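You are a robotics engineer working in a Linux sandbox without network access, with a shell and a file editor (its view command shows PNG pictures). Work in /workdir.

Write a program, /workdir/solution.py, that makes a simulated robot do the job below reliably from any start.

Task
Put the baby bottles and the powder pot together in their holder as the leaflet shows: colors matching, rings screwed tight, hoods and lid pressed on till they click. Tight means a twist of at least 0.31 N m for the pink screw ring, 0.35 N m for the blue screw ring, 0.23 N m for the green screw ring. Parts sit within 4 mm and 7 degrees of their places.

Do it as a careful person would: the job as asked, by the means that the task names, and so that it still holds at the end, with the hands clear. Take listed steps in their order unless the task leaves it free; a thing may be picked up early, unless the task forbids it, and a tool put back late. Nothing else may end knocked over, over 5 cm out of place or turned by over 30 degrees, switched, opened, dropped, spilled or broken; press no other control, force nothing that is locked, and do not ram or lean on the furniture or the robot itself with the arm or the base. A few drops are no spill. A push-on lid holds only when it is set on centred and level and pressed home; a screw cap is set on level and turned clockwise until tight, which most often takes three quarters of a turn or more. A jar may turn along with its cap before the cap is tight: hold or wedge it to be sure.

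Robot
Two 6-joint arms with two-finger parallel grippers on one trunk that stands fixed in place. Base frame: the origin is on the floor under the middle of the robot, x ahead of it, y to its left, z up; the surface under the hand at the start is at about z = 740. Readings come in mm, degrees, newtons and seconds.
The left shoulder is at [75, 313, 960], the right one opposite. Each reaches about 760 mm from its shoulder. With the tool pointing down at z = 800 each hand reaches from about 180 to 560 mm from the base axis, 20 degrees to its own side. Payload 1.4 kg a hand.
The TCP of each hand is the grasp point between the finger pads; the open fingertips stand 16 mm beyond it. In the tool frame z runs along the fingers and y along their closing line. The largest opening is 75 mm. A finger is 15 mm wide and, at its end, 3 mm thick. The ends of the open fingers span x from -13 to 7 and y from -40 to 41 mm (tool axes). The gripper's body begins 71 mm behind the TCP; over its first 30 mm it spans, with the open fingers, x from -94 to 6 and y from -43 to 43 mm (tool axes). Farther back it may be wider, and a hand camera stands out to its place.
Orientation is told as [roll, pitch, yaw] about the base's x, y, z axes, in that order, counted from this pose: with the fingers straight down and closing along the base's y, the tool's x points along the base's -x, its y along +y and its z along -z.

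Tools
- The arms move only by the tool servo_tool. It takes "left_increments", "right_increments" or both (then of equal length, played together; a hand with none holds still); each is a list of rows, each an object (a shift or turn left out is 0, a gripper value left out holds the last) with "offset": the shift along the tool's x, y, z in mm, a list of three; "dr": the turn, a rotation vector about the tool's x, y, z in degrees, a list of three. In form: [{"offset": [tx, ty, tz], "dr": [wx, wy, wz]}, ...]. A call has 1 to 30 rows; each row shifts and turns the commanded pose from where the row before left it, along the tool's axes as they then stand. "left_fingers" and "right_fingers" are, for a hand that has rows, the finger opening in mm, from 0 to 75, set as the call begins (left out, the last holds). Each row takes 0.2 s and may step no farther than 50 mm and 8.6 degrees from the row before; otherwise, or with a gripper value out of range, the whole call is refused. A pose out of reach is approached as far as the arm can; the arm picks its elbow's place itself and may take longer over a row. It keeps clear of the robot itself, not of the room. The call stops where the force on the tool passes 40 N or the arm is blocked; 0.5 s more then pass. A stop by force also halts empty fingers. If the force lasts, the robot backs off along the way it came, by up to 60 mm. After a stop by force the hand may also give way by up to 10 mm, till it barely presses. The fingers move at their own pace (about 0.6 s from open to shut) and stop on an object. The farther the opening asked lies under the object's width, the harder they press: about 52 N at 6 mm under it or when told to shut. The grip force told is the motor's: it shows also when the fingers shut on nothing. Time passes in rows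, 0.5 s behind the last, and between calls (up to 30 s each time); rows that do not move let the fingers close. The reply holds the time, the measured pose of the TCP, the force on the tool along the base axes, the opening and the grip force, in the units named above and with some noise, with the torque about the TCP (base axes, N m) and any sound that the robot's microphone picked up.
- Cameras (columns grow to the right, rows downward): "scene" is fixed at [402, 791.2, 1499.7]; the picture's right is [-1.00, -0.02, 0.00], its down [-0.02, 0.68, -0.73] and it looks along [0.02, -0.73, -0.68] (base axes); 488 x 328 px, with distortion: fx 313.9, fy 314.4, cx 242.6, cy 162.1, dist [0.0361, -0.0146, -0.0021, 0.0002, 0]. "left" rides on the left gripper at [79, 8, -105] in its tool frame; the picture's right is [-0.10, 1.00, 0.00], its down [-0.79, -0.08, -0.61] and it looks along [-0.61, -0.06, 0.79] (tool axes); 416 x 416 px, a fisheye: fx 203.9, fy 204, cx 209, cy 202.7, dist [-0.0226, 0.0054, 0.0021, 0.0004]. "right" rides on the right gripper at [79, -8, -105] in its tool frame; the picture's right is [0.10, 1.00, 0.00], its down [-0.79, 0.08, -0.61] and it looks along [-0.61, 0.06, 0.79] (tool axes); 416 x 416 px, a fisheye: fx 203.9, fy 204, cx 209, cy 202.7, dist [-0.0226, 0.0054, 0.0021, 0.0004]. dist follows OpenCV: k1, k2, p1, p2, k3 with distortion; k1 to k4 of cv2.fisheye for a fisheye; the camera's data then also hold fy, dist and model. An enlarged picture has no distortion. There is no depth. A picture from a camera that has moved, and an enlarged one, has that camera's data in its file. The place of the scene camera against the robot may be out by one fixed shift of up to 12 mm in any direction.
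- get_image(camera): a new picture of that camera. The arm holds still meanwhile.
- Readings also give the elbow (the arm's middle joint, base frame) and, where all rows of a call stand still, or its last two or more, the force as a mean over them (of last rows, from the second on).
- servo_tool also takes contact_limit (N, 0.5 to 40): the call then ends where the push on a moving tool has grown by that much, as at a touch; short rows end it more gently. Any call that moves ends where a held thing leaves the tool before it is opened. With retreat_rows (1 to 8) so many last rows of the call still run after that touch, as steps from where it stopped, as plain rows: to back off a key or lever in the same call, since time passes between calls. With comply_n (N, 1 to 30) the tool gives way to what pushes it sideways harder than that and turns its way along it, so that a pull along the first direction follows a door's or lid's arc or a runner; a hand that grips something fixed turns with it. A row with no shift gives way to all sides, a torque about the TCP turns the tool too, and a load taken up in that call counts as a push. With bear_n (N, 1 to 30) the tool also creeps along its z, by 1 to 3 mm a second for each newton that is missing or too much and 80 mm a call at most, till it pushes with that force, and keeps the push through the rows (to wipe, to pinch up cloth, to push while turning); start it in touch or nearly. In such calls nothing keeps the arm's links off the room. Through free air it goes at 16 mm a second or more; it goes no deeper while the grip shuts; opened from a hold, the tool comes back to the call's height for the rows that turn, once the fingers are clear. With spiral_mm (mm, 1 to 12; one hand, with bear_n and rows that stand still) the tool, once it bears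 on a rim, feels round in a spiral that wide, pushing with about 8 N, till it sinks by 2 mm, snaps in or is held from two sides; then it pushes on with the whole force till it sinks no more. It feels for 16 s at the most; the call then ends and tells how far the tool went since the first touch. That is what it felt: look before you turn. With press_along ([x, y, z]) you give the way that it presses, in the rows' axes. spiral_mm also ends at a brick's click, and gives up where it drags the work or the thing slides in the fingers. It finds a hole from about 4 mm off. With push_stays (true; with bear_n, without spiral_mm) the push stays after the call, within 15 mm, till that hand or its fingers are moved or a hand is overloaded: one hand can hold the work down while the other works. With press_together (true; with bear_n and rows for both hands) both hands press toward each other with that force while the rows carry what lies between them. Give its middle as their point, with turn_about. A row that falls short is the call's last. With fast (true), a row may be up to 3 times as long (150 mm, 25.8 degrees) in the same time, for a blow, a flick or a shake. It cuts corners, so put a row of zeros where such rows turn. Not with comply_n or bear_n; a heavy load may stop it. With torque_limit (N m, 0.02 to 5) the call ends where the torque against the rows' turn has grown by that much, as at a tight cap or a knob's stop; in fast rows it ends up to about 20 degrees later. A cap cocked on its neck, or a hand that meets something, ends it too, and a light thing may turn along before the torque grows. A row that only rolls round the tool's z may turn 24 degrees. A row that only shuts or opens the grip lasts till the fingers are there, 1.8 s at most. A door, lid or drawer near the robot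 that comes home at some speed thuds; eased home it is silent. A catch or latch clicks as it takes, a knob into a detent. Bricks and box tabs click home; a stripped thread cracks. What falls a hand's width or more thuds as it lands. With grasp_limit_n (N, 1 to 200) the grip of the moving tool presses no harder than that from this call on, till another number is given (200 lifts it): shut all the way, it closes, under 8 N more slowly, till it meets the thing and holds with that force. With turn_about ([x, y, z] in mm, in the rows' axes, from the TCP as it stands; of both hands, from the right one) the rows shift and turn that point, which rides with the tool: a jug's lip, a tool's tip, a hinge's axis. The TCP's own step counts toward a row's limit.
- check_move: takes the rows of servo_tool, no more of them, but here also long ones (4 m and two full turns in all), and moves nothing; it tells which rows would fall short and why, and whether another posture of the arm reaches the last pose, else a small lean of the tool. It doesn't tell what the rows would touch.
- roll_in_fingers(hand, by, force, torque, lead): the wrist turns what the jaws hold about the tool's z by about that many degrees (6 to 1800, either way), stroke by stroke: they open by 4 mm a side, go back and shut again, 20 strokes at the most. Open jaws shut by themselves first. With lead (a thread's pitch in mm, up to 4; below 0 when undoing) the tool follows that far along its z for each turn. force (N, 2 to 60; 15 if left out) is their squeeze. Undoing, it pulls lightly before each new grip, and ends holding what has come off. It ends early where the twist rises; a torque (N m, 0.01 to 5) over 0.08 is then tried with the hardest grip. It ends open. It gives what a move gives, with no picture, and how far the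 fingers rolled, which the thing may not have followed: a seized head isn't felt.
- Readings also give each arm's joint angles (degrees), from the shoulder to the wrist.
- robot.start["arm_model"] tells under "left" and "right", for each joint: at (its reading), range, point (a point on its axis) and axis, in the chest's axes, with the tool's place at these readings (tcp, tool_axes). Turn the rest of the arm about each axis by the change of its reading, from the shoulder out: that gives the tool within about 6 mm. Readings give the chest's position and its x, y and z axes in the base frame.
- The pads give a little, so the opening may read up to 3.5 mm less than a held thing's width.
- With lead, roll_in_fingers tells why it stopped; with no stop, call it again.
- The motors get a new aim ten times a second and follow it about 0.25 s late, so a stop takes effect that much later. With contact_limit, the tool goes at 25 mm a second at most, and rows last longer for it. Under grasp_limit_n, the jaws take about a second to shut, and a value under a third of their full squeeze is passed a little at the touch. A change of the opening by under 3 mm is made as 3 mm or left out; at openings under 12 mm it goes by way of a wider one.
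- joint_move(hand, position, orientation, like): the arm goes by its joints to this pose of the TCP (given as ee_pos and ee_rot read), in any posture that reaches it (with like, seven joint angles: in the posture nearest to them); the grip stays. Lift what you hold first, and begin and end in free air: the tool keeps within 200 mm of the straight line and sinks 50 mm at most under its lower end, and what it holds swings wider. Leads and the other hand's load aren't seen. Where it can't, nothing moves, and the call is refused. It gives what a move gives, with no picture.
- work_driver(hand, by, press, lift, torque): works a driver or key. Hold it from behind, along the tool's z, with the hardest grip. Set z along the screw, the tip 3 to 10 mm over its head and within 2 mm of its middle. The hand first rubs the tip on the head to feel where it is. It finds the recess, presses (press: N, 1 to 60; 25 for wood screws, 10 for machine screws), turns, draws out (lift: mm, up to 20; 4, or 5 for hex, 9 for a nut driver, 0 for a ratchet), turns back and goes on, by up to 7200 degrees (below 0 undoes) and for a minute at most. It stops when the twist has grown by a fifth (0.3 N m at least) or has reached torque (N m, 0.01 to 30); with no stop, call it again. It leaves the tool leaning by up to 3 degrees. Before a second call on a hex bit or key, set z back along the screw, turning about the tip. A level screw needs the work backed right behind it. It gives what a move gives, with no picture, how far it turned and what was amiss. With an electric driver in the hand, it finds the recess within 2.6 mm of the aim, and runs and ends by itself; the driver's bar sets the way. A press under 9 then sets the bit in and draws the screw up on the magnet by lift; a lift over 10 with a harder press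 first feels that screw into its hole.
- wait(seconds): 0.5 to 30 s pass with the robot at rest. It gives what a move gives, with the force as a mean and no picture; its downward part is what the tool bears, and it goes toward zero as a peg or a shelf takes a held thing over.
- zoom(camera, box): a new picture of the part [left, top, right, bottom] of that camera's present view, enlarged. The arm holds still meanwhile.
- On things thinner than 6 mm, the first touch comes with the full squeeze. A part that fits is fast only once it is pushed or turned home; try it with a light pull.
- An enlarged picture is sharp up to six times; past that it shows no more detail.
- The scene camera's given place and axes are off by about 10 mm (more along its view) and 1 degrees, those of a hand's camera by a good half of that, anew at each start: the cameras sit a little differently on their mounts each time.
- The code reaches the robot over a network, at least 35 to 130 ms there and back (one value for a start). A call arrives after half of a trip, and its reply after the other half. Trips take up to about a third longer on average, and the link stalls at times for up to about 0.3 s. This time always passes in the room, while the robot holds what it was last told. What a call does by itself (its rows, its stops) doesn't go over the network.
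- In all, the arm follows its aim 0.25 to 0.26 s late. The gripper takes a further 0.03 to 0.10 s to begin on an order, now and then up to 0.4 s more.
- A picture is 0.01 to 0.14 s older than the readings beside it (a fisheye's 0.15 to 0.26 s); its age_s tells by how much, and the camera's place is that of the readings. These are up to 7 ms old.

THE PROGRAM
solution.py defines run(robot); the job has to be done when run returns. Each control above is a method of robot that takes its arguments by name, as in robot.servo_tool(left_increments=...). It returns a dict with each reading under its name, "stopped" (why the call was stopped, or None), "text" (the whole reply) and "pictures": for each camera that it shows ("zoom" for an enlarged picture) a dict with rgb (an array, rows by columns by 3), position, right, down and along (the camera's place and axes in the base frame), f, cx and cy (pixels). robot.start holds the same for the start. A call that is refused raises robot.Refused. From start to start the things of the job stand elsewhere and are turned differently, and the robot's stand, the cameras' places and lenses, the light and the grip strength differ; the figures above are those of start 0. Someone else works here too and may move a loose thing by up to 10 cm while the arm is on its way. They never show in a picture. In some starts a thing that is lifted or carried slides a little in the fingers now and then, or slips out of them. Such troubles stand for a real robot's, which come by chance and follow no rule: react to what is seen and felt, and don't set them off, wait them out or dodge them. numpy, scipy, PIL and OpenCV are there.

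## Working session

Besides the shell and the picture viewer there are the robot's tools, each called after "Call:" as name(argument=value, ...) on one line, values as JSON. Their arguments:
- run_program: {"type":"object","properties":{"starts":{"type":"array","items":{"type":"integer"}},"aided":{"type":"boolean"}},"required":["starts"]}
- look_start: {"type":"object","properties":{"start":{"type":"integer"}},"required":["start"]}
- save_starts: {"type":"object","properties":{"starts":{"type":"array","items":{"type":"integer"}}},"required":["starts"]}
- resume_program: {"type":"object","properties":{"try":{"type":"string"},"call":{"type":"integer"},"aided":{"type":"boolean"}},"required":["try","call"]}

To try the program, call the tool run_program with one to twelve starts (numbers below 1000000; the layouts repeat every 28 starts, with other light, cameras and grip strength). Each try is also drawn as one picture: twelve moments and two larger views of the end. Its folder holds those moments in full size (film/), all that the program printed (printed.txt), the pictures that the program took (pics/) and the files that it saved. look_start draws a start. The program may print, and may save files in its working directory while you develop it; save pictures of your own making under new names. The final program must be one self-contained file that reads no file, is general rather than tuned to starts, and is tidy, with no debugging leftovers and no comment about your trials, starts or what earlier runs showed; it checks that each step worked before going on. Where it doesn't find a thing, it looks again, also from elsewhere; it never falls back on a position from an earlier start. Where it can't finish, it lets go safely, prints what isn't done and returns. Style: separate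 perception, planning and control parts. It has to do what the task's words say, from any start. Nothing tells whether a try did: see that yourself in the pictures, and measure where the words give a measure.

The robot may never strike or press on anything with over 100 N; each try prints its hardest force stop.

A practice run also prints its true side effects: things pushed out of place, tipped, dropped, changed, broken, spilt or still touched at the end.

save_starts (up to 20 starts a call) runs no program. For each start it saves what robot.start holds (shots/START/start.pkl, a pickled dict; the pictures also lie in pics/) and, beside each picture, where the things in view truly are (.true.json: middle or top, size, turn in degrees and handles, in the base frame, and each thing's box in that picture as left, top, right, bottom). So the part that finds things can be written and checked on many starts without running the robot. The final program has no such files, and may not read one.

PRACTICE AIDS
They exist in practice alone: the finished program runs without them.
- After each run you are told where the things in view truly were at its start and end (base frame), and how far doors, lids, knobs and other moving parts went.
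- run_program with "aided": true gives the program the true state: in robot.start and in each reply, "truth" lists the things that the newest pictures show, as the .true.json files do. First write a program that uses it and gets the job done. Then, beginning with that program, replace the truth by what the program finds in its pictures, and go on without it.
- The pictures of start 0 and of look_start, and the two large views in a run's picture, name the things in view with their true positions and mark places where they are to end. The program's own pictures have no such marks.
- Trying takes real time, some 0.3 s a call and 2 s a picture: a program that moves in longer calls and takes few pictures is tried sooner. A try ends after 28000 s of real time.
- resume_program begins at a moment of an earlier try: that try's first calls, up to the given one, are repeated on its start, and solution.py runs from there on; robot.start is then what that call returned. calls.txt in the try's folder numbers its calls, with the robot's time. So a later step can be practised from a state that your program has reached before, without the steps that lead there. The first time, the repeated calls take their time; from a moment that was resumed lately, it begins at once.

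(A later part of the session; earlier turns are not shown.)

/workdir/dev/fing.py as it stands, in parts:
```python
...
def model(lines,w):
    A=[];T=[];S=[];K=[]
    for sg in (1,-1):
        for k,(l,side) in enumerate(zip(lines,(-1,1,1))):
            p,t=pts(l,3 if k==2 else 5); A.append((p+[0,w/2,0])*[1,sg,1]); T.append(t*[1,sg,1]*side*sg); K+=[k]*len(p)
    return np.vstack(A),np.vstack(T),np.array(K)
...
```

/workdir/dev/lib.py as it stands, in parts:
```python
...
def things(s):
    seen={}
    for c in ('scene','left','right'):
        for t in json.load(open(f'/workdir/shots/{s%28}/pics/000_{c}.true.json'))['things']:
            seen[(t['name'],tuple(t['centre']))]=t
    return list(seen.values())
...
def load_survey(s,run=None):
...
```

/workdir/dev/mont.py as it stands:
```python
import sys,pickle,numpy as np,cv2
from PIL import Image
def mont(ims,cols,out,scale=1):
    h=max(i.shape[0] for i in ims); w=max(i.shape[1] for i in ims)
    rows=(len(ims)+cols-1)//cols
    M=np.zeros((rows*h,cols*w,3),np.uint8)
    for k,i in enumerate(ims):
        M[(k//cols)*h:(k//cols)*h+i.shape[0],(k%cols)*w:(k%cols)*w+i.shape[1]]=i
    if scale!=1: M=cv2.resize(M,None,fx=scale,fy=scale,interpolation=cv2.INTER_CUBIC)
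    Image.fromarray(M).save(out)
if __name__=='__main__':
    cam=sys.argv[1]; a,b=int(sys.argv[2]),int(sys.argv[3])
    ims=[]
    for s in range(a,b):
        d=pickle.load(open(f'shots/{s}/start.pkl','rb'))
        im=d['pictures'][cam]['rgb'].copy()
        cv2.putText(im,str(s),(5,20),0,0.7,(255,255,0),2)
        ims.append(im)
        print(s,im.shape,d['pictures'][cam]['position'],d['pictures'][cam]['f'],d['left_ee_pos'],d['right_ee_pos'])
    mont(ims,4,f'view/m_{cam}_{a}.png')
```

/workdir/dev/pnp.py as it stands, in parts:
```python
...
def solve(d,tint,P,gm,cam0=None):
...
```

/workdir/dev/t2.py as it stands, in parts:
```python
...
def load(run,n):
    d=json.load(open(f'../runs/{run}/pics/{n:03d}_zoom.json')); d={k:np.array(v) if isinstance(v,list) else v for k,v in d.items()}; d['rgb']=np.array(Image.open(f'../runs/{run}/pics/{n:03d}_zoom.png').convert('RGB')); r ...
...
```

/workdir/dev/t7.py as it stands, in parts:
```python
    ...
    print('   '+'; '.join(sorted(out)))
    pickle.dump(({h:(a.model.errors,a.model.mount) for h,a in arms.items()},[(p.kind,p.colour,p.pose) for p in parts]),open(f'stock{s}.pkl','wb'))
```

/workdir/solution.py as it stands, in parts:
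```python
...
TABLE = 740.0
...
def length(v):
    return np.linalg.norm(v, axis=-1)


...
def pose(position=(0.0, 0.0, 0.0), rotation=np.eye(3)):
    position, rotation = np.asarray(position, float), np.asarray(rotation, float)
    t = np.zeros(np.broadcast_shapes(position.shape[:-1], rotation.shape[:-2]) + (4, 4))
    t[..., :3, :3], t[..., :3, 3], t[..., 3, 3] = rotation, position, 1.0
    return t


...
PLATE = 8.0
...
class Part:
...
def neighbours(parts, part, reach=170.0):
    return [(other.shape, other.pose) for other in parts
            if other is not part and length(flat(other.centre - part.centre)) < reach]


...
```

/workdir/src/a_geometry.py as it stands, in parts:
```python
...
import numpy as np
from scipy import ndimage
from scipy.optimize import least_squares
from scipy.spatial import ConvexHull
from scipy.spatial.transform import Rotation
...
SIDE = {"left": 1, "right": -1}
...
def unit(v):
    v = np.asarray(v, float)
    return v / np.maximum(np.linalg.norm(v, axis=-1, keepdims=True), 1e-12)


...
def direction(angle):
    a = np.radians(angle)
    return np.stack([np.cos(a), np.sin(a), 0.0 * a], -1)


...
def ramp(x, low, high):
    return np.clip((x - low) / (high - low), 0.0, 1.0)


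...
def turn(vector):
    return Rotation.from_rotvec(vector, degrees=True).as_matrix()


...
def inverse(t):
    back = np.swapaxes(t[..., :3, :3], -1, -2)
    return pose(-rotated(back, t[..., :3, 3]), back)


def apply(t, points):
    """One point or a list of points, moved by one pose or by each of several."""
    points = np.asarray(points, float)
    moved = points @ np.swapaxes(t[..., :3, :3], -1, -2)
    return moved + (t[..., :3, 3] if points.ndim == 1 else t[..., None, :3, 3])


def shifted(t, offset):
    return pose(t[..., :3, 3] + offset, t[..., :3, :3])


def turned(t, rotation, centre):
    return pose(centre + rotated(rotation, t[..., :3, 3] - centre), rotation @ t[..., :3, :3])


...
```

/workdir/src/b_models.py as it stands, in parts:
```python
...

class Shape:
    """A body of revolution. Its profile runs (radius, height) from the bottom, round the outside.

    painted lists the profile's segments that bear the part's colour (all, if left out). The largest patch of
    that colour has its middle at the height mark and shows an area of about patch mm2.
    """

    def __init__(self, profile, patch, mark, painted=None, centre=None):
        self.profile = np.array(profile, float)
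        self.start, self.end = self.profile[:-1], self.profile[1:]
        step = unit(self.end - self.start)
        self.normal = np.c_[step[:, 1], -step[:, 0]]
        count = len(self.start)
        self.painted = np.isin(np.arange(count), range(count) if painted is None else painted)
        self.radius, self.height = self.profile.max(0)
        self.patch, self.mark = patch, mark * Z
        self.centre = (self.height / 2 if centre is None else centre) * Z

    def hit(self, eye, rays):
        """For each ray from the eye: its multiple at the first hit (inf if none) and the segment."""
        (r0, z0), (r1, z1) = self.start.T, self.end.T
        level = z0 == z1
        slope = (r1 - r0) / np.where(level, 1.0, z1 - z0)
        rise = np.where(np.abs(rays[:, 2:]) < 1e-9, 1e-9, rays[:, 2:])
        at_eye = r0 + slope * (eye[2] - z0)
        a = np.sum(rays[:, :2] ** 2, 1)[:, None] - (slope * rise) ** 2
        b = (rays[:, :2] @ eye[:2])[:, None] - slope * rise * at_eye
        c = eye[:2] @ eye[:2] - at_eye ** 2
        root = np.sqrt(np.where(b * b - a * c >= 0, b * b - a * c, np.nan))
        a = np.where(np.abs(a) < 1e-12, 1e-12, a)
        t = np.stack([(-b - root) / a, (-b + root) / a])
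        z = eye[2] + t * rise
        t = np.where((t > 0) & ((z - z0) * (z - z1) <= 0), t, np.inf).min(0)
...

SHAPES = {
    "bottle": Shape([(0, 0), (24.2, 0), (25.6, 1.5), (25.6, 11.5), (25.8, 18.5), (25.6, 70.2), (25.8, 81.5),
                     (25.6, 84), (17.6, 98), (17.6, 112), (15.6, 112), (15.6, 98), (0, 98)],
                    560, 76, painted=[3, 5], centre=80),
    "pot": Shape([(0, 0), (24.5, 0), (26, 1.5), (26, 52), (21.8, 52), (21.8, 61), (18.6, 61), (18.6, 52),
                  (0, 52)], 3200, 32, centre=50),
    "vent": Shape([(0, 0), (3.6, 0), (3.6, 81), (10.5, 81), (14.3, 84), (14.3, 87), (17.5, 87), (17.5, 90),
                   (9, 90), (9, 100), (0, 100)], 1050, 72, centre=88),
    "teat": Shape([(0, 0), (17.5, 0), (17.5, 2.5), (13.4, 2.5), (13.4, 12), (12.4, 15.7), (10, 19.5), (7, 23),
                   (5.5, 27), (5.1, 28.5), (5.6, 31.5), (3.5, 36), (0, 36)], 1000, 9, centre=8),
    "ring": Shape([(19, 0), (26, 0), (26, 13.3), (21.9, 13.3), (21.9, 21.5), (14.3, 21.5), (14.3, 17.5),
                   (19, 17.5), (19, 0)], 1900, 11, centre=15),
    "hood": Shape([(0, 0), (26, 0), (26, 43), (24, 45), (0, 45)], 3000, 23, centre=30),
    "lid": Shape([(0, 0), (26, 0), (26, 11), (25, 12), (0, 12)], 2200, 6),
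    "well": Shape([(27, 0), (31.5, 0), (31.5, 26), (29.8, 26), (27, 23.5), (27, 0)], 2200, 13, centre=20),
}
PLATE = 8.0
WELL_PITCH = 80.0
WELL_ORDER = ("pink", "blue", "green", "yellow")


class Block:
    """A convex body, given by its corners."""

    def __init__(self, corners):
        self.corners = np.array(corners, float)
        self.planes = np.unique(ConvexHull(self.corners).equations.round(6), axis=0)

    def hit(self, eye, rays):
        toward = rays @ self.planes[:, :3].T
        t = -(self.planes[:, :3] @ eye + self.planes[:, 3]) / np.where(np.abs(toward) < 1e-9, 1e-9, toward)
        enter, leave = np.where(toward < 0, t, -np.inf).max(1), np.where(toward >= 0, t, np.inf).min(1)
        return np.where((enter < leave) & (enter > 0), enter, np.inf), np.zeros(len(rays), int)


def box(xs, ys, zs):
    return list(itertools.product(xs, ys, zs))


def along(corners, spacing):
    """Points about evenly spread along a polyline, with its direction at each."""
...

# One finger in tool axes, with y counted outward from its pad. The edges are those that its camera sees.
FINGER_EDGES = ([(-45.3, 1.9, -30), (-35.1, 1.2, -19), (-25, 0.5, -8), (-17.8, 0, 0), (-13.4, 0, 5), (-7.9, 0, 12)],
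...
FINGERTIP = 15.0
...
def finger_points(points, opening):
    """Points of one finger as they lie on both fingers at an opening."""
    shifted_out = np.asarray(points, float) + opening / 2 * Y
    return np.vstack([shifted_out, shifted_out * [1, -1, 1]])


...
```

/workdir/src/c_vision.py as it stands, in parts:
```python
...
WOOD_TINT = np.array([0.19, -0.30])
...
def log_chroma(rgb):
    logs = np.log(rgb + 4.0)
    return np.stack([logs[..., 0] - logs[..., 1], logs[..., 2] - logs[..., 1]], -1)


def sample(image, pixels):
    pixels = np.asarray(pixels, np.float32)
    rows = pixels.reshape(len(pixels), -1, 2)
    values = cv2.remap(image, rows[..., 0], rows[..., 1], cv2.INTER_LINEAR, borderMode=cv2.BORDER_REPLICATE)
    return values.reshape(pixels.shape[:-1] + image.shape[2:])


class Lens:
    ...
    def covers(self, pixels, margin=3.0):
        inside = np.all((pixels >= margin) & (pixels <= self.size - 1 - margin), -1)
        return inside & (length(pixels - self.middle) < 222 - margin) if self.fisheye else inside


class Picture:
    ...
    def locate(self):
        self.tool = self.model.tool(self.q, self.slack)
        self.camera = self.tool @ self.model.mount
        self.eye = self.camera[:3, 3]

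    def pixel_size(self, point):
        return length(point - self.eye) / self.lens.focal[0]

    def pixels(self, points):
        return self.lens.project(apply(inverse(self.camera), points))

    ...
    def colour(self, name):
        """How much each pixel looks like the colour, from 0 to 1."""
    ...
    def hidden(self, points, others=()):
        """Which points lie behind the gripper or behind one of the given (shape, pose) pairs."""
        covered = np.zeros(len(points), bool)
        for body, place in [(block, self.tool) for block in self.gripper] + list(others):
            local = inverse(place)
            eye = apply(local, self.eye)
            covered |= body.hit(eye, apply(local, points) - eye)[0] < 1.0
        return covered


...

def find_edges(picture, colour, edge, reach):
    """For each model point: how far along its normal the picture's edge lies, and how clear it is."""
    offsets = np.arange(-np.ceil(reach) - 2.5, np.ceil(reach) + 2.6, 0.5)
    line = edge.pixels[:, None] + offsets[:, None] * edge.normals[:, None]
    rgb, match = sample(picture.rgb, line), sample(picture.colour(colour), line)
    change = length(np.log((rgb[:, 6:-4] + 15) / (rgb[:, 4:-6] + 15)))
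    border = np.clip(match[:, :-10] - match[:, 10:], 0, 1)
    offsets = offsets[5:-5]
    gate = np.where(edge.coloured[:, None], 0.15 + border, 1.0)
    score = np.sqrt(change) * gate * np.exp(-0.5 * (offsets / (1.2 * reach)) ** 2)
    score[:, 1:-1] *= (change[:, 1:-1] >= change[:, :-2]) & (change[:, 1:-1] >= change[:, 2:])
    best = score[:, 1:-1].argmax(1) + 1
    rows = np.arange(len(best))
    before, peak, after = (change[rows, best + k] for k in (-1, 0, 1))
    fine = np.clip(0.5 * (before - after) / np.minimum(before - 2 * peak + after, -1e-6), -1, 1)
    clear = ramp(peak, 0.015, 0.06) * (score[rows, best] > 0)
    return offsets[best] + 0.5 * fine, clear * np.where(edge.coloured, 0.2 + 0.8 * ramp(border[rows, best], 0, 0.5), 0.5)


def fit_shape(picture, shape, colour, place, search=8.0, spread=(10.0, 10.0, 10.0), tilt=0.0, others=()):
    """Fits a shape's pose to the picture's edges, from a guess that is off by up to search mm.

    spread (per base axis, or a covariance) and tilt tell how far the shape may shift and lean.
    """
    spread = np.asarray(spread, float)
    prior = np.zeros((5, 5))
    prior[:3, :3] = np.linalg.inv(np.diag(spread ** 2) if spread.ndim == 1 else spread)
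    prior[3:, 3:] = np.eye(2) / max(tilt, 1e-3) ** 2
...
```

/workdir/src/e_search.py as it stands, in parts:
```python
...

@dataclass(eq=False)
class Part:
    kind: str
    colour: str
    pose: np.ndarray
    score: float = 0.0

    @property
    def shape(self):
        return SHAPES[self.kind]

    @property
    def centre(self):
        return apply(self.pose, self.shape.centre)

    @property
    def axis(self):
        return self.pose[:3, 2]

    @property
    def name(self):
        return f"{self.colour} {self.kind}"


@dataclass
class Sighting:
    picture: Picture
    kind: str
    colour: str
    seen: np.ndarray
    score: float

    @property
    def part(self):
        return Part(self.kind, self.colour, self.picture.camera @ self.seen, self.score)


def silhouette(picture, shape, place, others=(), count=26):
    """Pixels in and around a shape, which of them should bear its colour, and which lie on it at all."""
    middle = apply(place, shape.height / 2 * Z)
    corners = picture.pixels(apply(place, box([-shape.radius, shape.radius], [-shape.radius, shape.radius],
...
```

```bash
cd /workdir; sed -n '/^def run/,$p' runs/017_start20/solution.py; cat > dev/bias.py <<'E'
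import lib
from lib import *
src=open('/workdir/src/c_vision.py').read()
a=src.index('def find_edges'); b=src.index('def fit_shape'); base=src[a:b]
old='change = length(np.log((rgb[:, 6:-4] + 15) / (rgb[:, 4:-6] + 15)))'
V={'log':old,'lin':'change = length(rgb[:, 6:-4] - rgb[:, 4:-6]) / (rgb.mean((1, 2))[:, None] + 15)',
'sq':'change = length(rgb[:, 6:-4]**2.2 - rgb[:, 4:-6]**2.2) / (2.2*(rgb.mean((1, 2))[:, None] + 15)**2.2)'}
D=[]
for s in (1,6,13,17):
    arms,pics=load_survey(s); cal,parts=pickle.load(open(f'stock{s}.pkl','rb'))
    for h,a in arms.items(): a.model.errors,a.model.mount=cal[h]
    for p in pics: p.locate()
    D.append((pics,[Part(*p) for p in parts]))
for k,v in V.items():
    exec(base.replace(old,v),lib.__dict__); R={}
    for pics,parts in D:
        for part in parts:
            if part.kind=='vent': continue
            P=part.pose.copy(); z=TABLE+PLATE*(part.kind=='well'); P[2,3]=z
            for p in pics:
                if length(part.centre-p.eye)<480 and p.lens.covers(p.pixels(part.centre)):
                    f=fit_shape(p,part.shape,part.colour,P,6,(30,30,30),0,neighbours(parts,part))
                    if f.quality>0.4 and f.share>0.8: R.setdefault(part.name,[]).append((f.pose[2,3]-z,f.quality))
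    print(k,'; '.join('%s %.1f/%.1f q%.2f'%(n,np.median(np.array(r)[:,0]),1.5*np.median(np.abs(np.array(r)[:,0]-np.median(np.array(r)[:,0]))),np.median(np.array(r)[:,1])) for n,r in sorted(R.items(),key=lambda t:t[0].split()[::-1])))
E
cd dev; python3 bias.py
```

```text
def run(robot):
    e=Exp(robot,20); h='right'; a=e.b.arms[h]; W=np.array([392,-163,869.])
    for tilt,press in((8,12),(13,15)):
        e.regrip(h,W,45,60)
        e.hold(h,6,bear_n=press); e.show(h,'press')
        foot=np.array([392,-163,748.]); Rw=turn(tilt*X); T0=a.command
        a.command=read_pose(e.b.reply,h)
        e.b.play({h:blend(a.command,turned(a.command,Rw,foot),np.linspace(0,1,6)[1:])},bear_n=press); e.show(h,'wedge'); e.yaws()
        for k in range(4):
            r=e.b.call('servo_tool',right_increments=[{'dr':[0,0,4]}]*4,bear_n=press); e.show(h,'turn'); e.yaws()
        e.fingers(h,66); e.resync(h); e.line(h,e.down(h,W,heading(-a.tool[:3,0])),10)
log green bottle -1.0/4.6 q0.65; pink bottle -0.7/6.7 q0.69; blue hood -8.8/3.7 q0.75; green hood -9.7/3.5 q0.86; pink hood -4.0/2.9 q0.88; yellow lid 4.1/1.8 q0.96; cream pot 4.4/3.3 q0.59; blue ring -4.4/4.4 q0.91; green ring 0.0/3.9 q0.86; pink ring 3.1/2.9 q0.85; amber teat -59.5/22.1 q0.83; blue well -15.8/8.3 q0.65; green well -13.1/11.1 q0.67; pink well 9.3/2.9 q0.53; yellow well -14.2/21.4 q0.55
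lin green bottle -0.0/3.0 q0.66; pink bottle 2.3/6.5 q0.75; blue hood -9.6/1.3 q0.75; green hood -6.7/2.0 q0.86; pink hood -5.7/2.6 q0.86; yellow lid 3.4/1.7 q0.92; cream pot 2.3/3.0 q0.59; blue ring 1.6/1.8 q0.93; green ring 4.2/3.2 q0.90; pink ring 3.5/3.8 q0.83; amber teat -54.7/23.0 q0.83; blue well 0.8/7.8 q0.67; green well -2.5/8.6 q0.70; pink well 11.2/2.6 q0.60; yellow well 6.8/3.5 q0.63
sq green bottle 1.3/3.3 q0.66; pink bottle 1.6/4.5 q0.72; blue hood -13.8/7.3 q0.68; green hood -3.7/5.4 q0.83; pink hood -6.3/2.6 q0.79; yellow lid -0.2/3.3 q0.88; cream pot 0.5/4.3 q0.57; blue ring 6.3/2.5 q0.87; green ring 9.4/1.7 q0.89; pink ring 4.5/4.5 q0.77; amber teat -46.7/35.0 q0.82; blue well 9.2/2.0 q0.72; green well 8.1/2.0 q0.71; pink well 12.3/3.0 q0.68; yellow well 11.2/1.6 q0.66
```

```bash
cd /workdir && cp -r src src_old && python3 - <<'E'
import re
p='src/b_models.py'; s=open(p).read()
head=s[:s.index('class Shape:')]
along=s[s.index('def box(xs'):s.index('# One finger in tool axes')]
shape=s[s.index('class Shape:'):s.index('SHAPES = {')]
block=s[s.index('class Block:'):s.index('def box(xs')]
grip=s[s.index('# One finger in tool axes'):]
shape=shape.replace('''    that colour has its middle at the height mark and shows an area of about patch mm2.
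    """

    def __init__(self, profile, patch, mark, painted=None, centre=None):''','''    that colour has its middle at the height mark and shows an area of about patch mm2. bulk is the profile
    of what else must not be touched.
    """
    HALO = 50

    def __init__(self, profile, patch, mark, painted=None, centre=None, bulk=()):''')
shape=shape.replace('''        self.centre = (self.height / 2 if centre is None else centre) * Z
''','''        self.centre = (self.height / 2 if centre is None else centre) * Z
        rim = np.vstack([along(line, 0.5)[0] for line in (profile, bulk) if len(line)])
        widths = np.full(int(self.height) + 2 * self.HALO, -1.0)
        np.maximum.at(widths, np.round(rim[:, 1]).astype(int) + self.HALO, rim[:, 0])
        self.reach = widths.max()
        self.distances = ndimage.distance_transform_edt(np.arange(self.reach + self.HALO) > widths[:, None] + 0.5)
        levels = np.flatnonzero(widths >= 0)
        levels = np.unique(np.r_[levels[::15], levels[-1], np.flatnonzero(widths == self.reach)[[0, -1]]])
        self.skin = np.vstack([widths[z] * direction(np.arange(0, 360, 30)) + (z - self.HALO) * Z for z in levels])

    def distance(self, points):
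        """How far points in the shape's own frame lie from it, up to about HALO."""
        index = np.stack([points[..., 2] + self.HALO, length(points[..., :2])]) + 0.5
        z, r = (np.clip(i, 0, size - 1).astype(int) for i, size in zip(index, self.distances.shape))
        return self.distances[z, r]
''')
shapes='''SHAPES = {
    "bottle": Shape([(0, 0), (24.2, 0), (25.6, 1.5), (25.6, 11.5), (25.8, 18.5), (25.6, 70.2), (25.8, 81.5),
                     (25.6, 84), (17.6, 98), (17.6, 112), (15.6, 112), (15.6, 98), (0, 98)],
                    560, 76, painted=[3, 5], centre=80, bulk=[(26, 0), (26, 92)]),
    "pot": Shape([(0, 0), (24.5, 0), (26, 1.5), (26, 52), (21.8, 52), (21.8, 61), (18.6, 61), (18.6, 52),
                  (0, 52)], 3200, 32, centre=50),
    "vent": Shape([(0, 0), (3.6, 0), (3.6, 81), (10.5, 81), (14.3, 84), (14.3, 87), (17.5, 87), (17.5, 90),
                   (9, 90), (9, 100), (0, 100)], 1050, 72, centre=88),
    "teat": Shape([(0, 0), (17.5, 0), (17.5, 2.5), (13.4, 2.5), (13.4, 12), (12.4, 15.7), (10, 19.5), (7, 23),
                   (5.5, 27), (5.1, 28.5), (5.6, 31.5), (3.5, 36), (0, 36)], 1000, 9, centre=8),
    "ring": Shape([(19, 0), (26, 0), (26, 13.3), (21.9, 13.3), (21.9, 21.5), (14.3, 21.5), (14.3, 13.3),
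                   (19, 13.3), (19, 0)], 1900, 11, centre=15),
    "hood": Shape([(0, 0), (26, 0), (25.4, 41), (23, 43), (12, 44.5), (0, 45)], 3000, 23, centre=30),
    "lid": Shape([(0, 0), (26, 0), (26, 11), (25, 12), (0, 12)], 2200, 6),
    "well": Shape([(27.4, 0), (32.2, 0), (32.2, 26), (30.2, 26), (27.4, 23.5), (27.4, 0)], 2200, 13, centre=20,
                  bulk=[(50, -8), (50, 0)]),
}
PLATE = 8.0
WELL_PITCH = 80.0
WELL_ORDER = ("pink", "blue", "green", "yellow")
WELL_OFFSETS = WELL_PITCH * (np.arange(4) - 1.5)
BOTTLE_COLOURS = WELL_ORDER[:3]
KIT = ([("well", colour) for colour in WELL_ORDER]
       + [(kind, colour) for kind in ("bottle", "ring", "hood") for colour in BOTTLE_COLOURS]
       + [("pot", "cream"), ("lid", "yellow")] + 3 * [("vent", "teal"), ("teat", "amber")])


@dataclass(eq=False)
class Part:
    """A thing of the set. Its pose's z runs along its axis; well is the one that it sits in, once it does."""
    kind: str
    colour: str
    pose: np.ndarray
    well: "Part" = None

    @property
    def shape(self):
        return SHAPES[self.kind]

    @property
    def foot(self):
        return self.pose[:3, 3]

    @property
    def centre(self):
        return apply(self.pose, self.shape.centre)

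    @property
    def axis(self):
        return self.pose[:3, 2]

    @property
    def skin(self):
        return apply(self.pose, self.shape.skin)

    @property
    def name(self):
        return f"{self.colour} {self.kind}"

    def at(self, place):
        return Part(self.kind, self.colour, place)


'''
grip+='''

# Sections of a finger as (z, lowest x, thickness).
FINGER_SECTIONS = ((FINGERTIP, -7, 2.5), (7, -12, 3), (-2, -19, 5), (-11, -28, 6.5), (-20, -36, 9), (-30, -45, 12),
                   (-35, -62, 14), (-40, -79, 17), (-46, -96, 20), (-58, -96, 28))


def gripper_balls(hand, opening):
    """Middles (tool axes) and radii of balls that together stand for the fingers, palm, wrist and camera."""
    finger = [(x, y, z) for z, low, thickness in FINGER_SECTIONS
              for x in np.linspace(low, 8, int((8 - low) / 13) + 2) for y in (0, thickness)]
    palm = box(np.linspace(-86, 0, 6), np.linspace(-38, 38, 5), [-72, -93])
    wrist = box([-44], [0], [-125, -166, -200])
    camera = [(x, 8 * SIDE[hand], -126) for x in (15, 35, 55)] + [(84, 8 * SIDE[hand], -121)]
    radii = 2 * len(finger) * [0] + len(palm) * [11] + len(wrist) * [38] + [14, 14, 14, 21]
    return np.vstack([finger_points(finger, opening), palm, wrist, camera]), np.array(radii, float)
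'''
open(p,'w').write(head+along+shape+shapes+block+grip)

p='src/c_vision.py'; s=open(p).read()
s=s.replace('''        """Which points lie behind the gripper or behind one of the given (shape, pose) pairs."""
        covered = np.zeros(len(points), bool)
        for body, place in [(block, self.tool) for block in self.gripper] + list(others):
            local = inverse(place)
            eye = apply(local, self.eye)
            covered |= body.hit(eye, apply(local, points) - eye)[0] < 1.0
        return covered
''','''        """Which points lie behind the gripper or behind one of the given parts."""
        covered = np.zeros(len(points), bool)
        rays = unit(points - self.eye)
        for body, place in [(block, self.tool) for block in self.gripper] + [(p.shape, p.pose) for p in others]:
            local = inverse(place)
            eye = apply(local, self.eye)
            near = ~covered & (length(np.cross(rays @ place[:3, :3], body.middle - eye)) < body.span)
            if near.any():
                covered[near] = body.hit(eye, apply(local, points[near]) - eye)[0] < 0.997
        return covered

    def grid(self, step):
        columns, rows = (np.arange(step / 2 - 0.5, size, step) for size in self.lens.size)
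        return np.stack(np.meshgrid(columns, rows), -1)

    def open_view(self, parts=()):
        """A mask of the pixels that show neither the gripper nor one of the parts."""
        pixels = self.grid(4)
        blocked = self.hidden(self.eye + 900.0 * self.rays(pixels.reshape(-1, 2))).reshape(pixels.shape[:2])
        blocked = ndimage.binary_dilation(blocked | ~self.lens.covers(pixels)).astype(np.uint8)
        blocked = cv2.resize(blocked, self.rgb.shape[1::-1], interpolation=cv2.INTER_NEAREST)
        for part in parts:
            if self.sees(part.centre, -30):
                visible = part.skin[part.shape.skin[:, 2] >= 0] if part.kind != "well" else part.skin
                hull = cv2.convexHull(np.round(self.pixels(visible)).astype(np.int32))
                cv2.fillConvexPoly(blocked, hull, 1)
                cv2.polylines(blocked, [hull], True, 1, int(8 / self.pixel_size(part.centre)) + 1)
        return blocked == 0

    def sees(self, point, margin=3.0):
        return (point - self.eye) @ self.camera[:3, 2] > 10 and self.lens.covers(self.pixels(point), margin)
''').replace("                visible = part.skin[part.shape.skin[:, 2] >= 0] if part.kind != \"well\" else part.skin\n","").replace("self.pixels(visible)","self.pixels(part.skin)")
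s=s[:s.index('@dataclass\nclass Outline')]
s+='''@dataclass
class Outline:
    """Edge points of a part as a picture should show them."""
    points: np.ndarray
    pixels: np.ndarray
    normals: np.ndarray
    coloured: np.ndarray
    share: float


@dataclass
class Fit:
    """The motion that lays parts on a picture, how well their edges then agree and how much of them shows."""
    motion: np.ndarray
    quality: float = 0.0
    share: float = 0.0


def outline(picture, part, others=()):
    """The visible edges; the normal of a colour edge points away from the colour."""
    shape, eye = part.shape, apply(inverse(part.pose), picture.eye)
    points, tangents = shape.edges(eye, max(2.5 * picture.pixel_size(part.centre), 1.6))
    world = apply(part.pose, points)
    pixels = picture.pixels(world)
    normals = unit(picture.pixels(apply(part.pose, points + 0.1 * tangents)) - pixels)[:, ::-1] * [1, -1]
    sight = points - eye
    reach, _ = shape.hit(eye, sight * (1 - 1.0 / length(sight))[:, None])
    paint, face = [], []
    for sign in (-1, 1):
        t, segment = shape.hit(eye, picture.rays(pixels + 1.6 * sign * normals) @ part.pose[:3, :3])
        paint.append(np.isfinite(t) & shape.painted[segment])
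        face.append(np.where(np.isfinite(t), segment, -1))
    normals[paint[1] & ~paint[0]] *= -1
    own = (reach > 1) & (face[0] != face[1])
    shown = own & picture.lens.covers(pixels)
    shown[shown] = ~picture.hidden(world[shown], others)
    return Outline(world[shown], pixels[shown], normals[shown], (paint[0] != paint[1])[shown],
                   shown.sum() / max(own.sum(), 1))


def best_shift(picture, edges, reach):
    """The shift in the picture that best lays the colour edges of (part, outline) pairs on the colours' borders."""
    step = max(1.0, reach / 14)
    line = np.arange(-reach, reach + 0.01, step)
    shifts = np.stack(np.meshgrid(line, line), -1).reshape(-1, 1, 2)
    pick = slice(None, None, sum(edge.coloured.sum() for _, edge in edges) // 100 + 1)
    scores = []
    for part, edge in edges:
        if edge.coloured.any():
            pixels, gap = edge.pixels[edge.coloured][pick], max(1.5, step) * edge.normals[edge.coloured][pick]
            match = picture.colour(part.colour)
            scores.append(sample(match, shifts + pixels - gap) - sample(match, shifts + pixels + gap))
    return shifts[np.argmax(np.hstack(scores).mean(1) - 0.05 * length(shifts[:, 0]) / reach), 0]


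def find_edges(picture, colour, edge, reach):
    """For each model point: how far along its normal the picture's edge lies, and how clear it is."""
    offsets = np.arange(-np.ceil(reach) - 2.5, np.ceil(reach) + 2.6, 0.5)
    line = edge.pixels[:, None] + offsets[:, None] * edge.normals[:, None]
    rgb, match = sample(picture.rgb, line), sample(picture.colour(colour), line)
    change = length(rgb[:, 6:-4] - rgb[:, 4:-6]) / (rgb.mean((1, 2))[:, None] + 15)
    border = np.clip(match[:, :-10] - match[:, 10:], 0, 1)
    offsets = offsets[5:-5]
    gate = np.where(edge.coloured[:, None], 0.15 + border, 1.0)
    score = np.sqrt(change) * gate * np.exp(-0.5 * (offsets / (1.2 * reach)) ** 2)
    score[:, 1:-1] *= (change[:, 1:-1] >= change[:, :-2]) & (change[:, 1:-1] >= change[:, 2:])
    best = score[:, 1:-1].argmax(1) + 1
    rows = np.arange(len(best))
    before, peak, after = (change[rows, best + k] for k in (-1, 0, 1))
    fine = np.clip(0.5 * (before - after) / np.minimum(before - 2 * peak + after, -1e-6), -1, 1)
    clear = ramp(peak, 0.015, 0.06) * (score[rows, best] > 0)
    trust = np.where(edge.coloured, 0.2 + 0.8 * ramp(border[rows, best], 0, 0.5), 0.5)
    return offsets[best] + 0.5 * fine, clear * trust


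def fit_parts(picture, parts, search, spread, tilt=0.0, others=(), axes=np.eye(3), pivot=None):
    """Fits parts, as one rigid body, to the picture's edges, from a guess that is off by up to search mm.

    spread and tilt tell how far the body may shift along each of the axes and turn about them, at the pivot.
    """
    doubts = (np.maximum(np.broadcast_to(v, 3), 1e-3) for v in (spread, tilt))
    prior = block_diag(*(axes @ np.diag(doubt ** -2.0) @ axes.T for doubt in doubts))
    pivot = np.mean([part.centre for part in parts], 0) if pivot is None else pivot
    pixel = picture.pixel_size(pivot)
    state = np.zeros(6)

    def motion():
        return shifted(turned(pose(), turn(state[3:]), pivot), state[:3])

    def visible_edges():
        now = [part.at(motion() @ part.pose) for part in parts]
        edges = [(part, outline(picture, part, [*others, *(p for p in now if p is not part)])) for part in now]
        return [(part, edge) for part, edge in edges if len(edge.points)]

    edges = visible_edges()
    if search > 2.5 * pixel and sum(edge.coloured.sum() for _, edge in edges) >= 8:
        wanted = picture.rays(picture.pixels(pivot) + best_shift(picture, edges, search / pixel))
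        across = (np.eye(3) - np.outer(wanted, wanted)) / 0.05
        state[:3] = np.linalg.solve(across + prior[:3, :3], across @ (picture.eye - pivot))
    for reach in np.geomspace(max(3.0, min(search, 3.5) / pixel), 2.0, 5):
        edges = visible_edges()
        if sum(len(edge.points) for _, edge in edges) < 12:
            return Fit(pose())
        found = [find_edges(picture, part.colour, edge, reach) for part, edge in edges]
        offset, clear = (np.concatenate(column) for column in zip(*found))
        points, pixels, normals, coloured = (np.concatenate([getattr(edge, key) for _, edge in edges])
                                             for key in ("points", "pixels", "normals", "coloured"))
        slope = np.stack([np.sum((picture.pixels(points + 0.1 * a) - pixels) * normals, 1) / 0.1
                          for a in np.eye(3)], 1)
        slope, step = np.c_[slope, np.radians(1.0) * np.cross(points - pivot - state[:3], slope)], np.zeros(6)
        for width in (reach, 0.6 * reach, 0.4 * reach, 0.4 * reach):
            miss = offset - slope @ step
            weight = clear / (1 + (miss / width) ** 2) ** 2 * min(1.0, 60.0 / len(clear)) / 0.5 ** 2
            normal = slope.T @ (weight[:, None] * slope)
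            step = np.linalg.solve(normal + prior, slope.T @ (weight * offset) - prior @ state)
        state += step
    close = np.abs(offset - slope @ step) < max(0.8, 0.4 / pixel)
    judged = coloured if coloured.sum() >= 8 else np.ones(len(close), bool)
    return Fit(motion(), float(np.mean((clear * close)[judged])), max(edge.share for _, edge in edges))


def overlap(picture, part, others=()):
    """How well the colour fills the part's painted faces, and only those, from 0 to 1."""
    shape = part.shape
    corners = picture.pixels(apply(part.pose, box([-shape.radius, shape.radius], [-shape.radius, shape.radius],
                                                  [0, shape.height])))
    lines = np.linspace(corners.min(0) - 2, corners.max(0) + 2, 40 if shape.height > 90 else 26)
    pixels = np.stack(np.meshgrid(*lines.T), -1).reshape(-1, 2)
    rays = picture.rays(pixels)
    t, segment = shape.hit(apply(inverse(part.pose), picture.eye), rays @ part.pose[:3, :3])
    on = np.isfinite(t)
    points = picture.eye + rays * np.where(on, t - 0.5, length(part.centre - picture.eye) + 60)[:, None]
    shown = picture.lens.covers(pixels) & ~picture.hidden(points, others)
    painted = on & shape.painted[segment]
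    if (painted & shown).sum() < 6:
        return 0.0
    match = sample(picture.colour(part.colour), pixels[:, None])[:, 0] * shown
    stray = match[~painted] * np.where(on[~painted], 0.3, 1.0)
    return float(match[painted].sum() / ((painted & shown).sum() + stray.sum()))
'''
open(p,'w').write(s)
p='src/b_models.py'; s=open(p).read()
s=s.replace("        self.patch, self.mark = patch, mark * Z\n","        self.middle, self.span = self.height / 2 * Z, np.hypot(self.radius, self.height / 2)\n        self.patch, self.mark = patch, mark * Z\n")
s=s.replace('''        self.corners = np.array(corners, float)
        self.planes = np.unique(ConvexHull(self.corners).equations.round(6), axis=0)
''','''        self.middle = np.mean(corners, 0)
        self.span = length(corners - self.middle).max()
        self.planes = np.unique(ConvexHull(corners).equations.round(6), axis=0)
''')
open(p,'w').write(s)
p='src/a_geometry.py'; s=open(p).read()
s=s.replace("from scipy import ndimage\n","from scipy import ndimage\nfrom scipy.linalg import block_diag\n")
open(p,'w').write(s)
E
cd dev; cat > bb.py <<'E'
from lib import *
ims=[]
for s in (1,3,6,13,16,17,19,25):
    arms,pics=load_survey(s); cal,parts=pickle.load(open(f'stock{s}.pkl','rb'))
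    for h,a in arms.items(): a.model.errors,a.model.mount=cal[h]
    for p in pics: p.locate()
    c=[t for t in things(s) if 'blue baby' in t['name']][0]['centre']; c=np.array(c)
    v=sorted([p for p in pics if p.sees(c,25) and not p.hidden(c[None])[0]],key=lambda p:length(p.eye-c))[1:5]
    for p in v:
        x,y=p.pixels(c).astype(int); sl=np.s_[max(y-45,0):y+45,max(x-45,0):x+45]
        ch=log_chroma(p.rgb)-p.tint+WOOD_TINT
        a=np.hstack([p.rgb[sl],np.dstack([p.colour('blue')[sl]*255]*3),np.dstack([length(ch)[sl]*255]*3)])
        ims.append(cv2.resize(np.clip(a,0,255).astype(np.uint8),(540,180),interpolation=cv2.INTER_CUBIC))
mont(ims,4,'/workdir/view/a.png')
E
mv ../src/e_search.py /tmp/e_search_old.py; python3 bb.py
```

```text
(no output)
```

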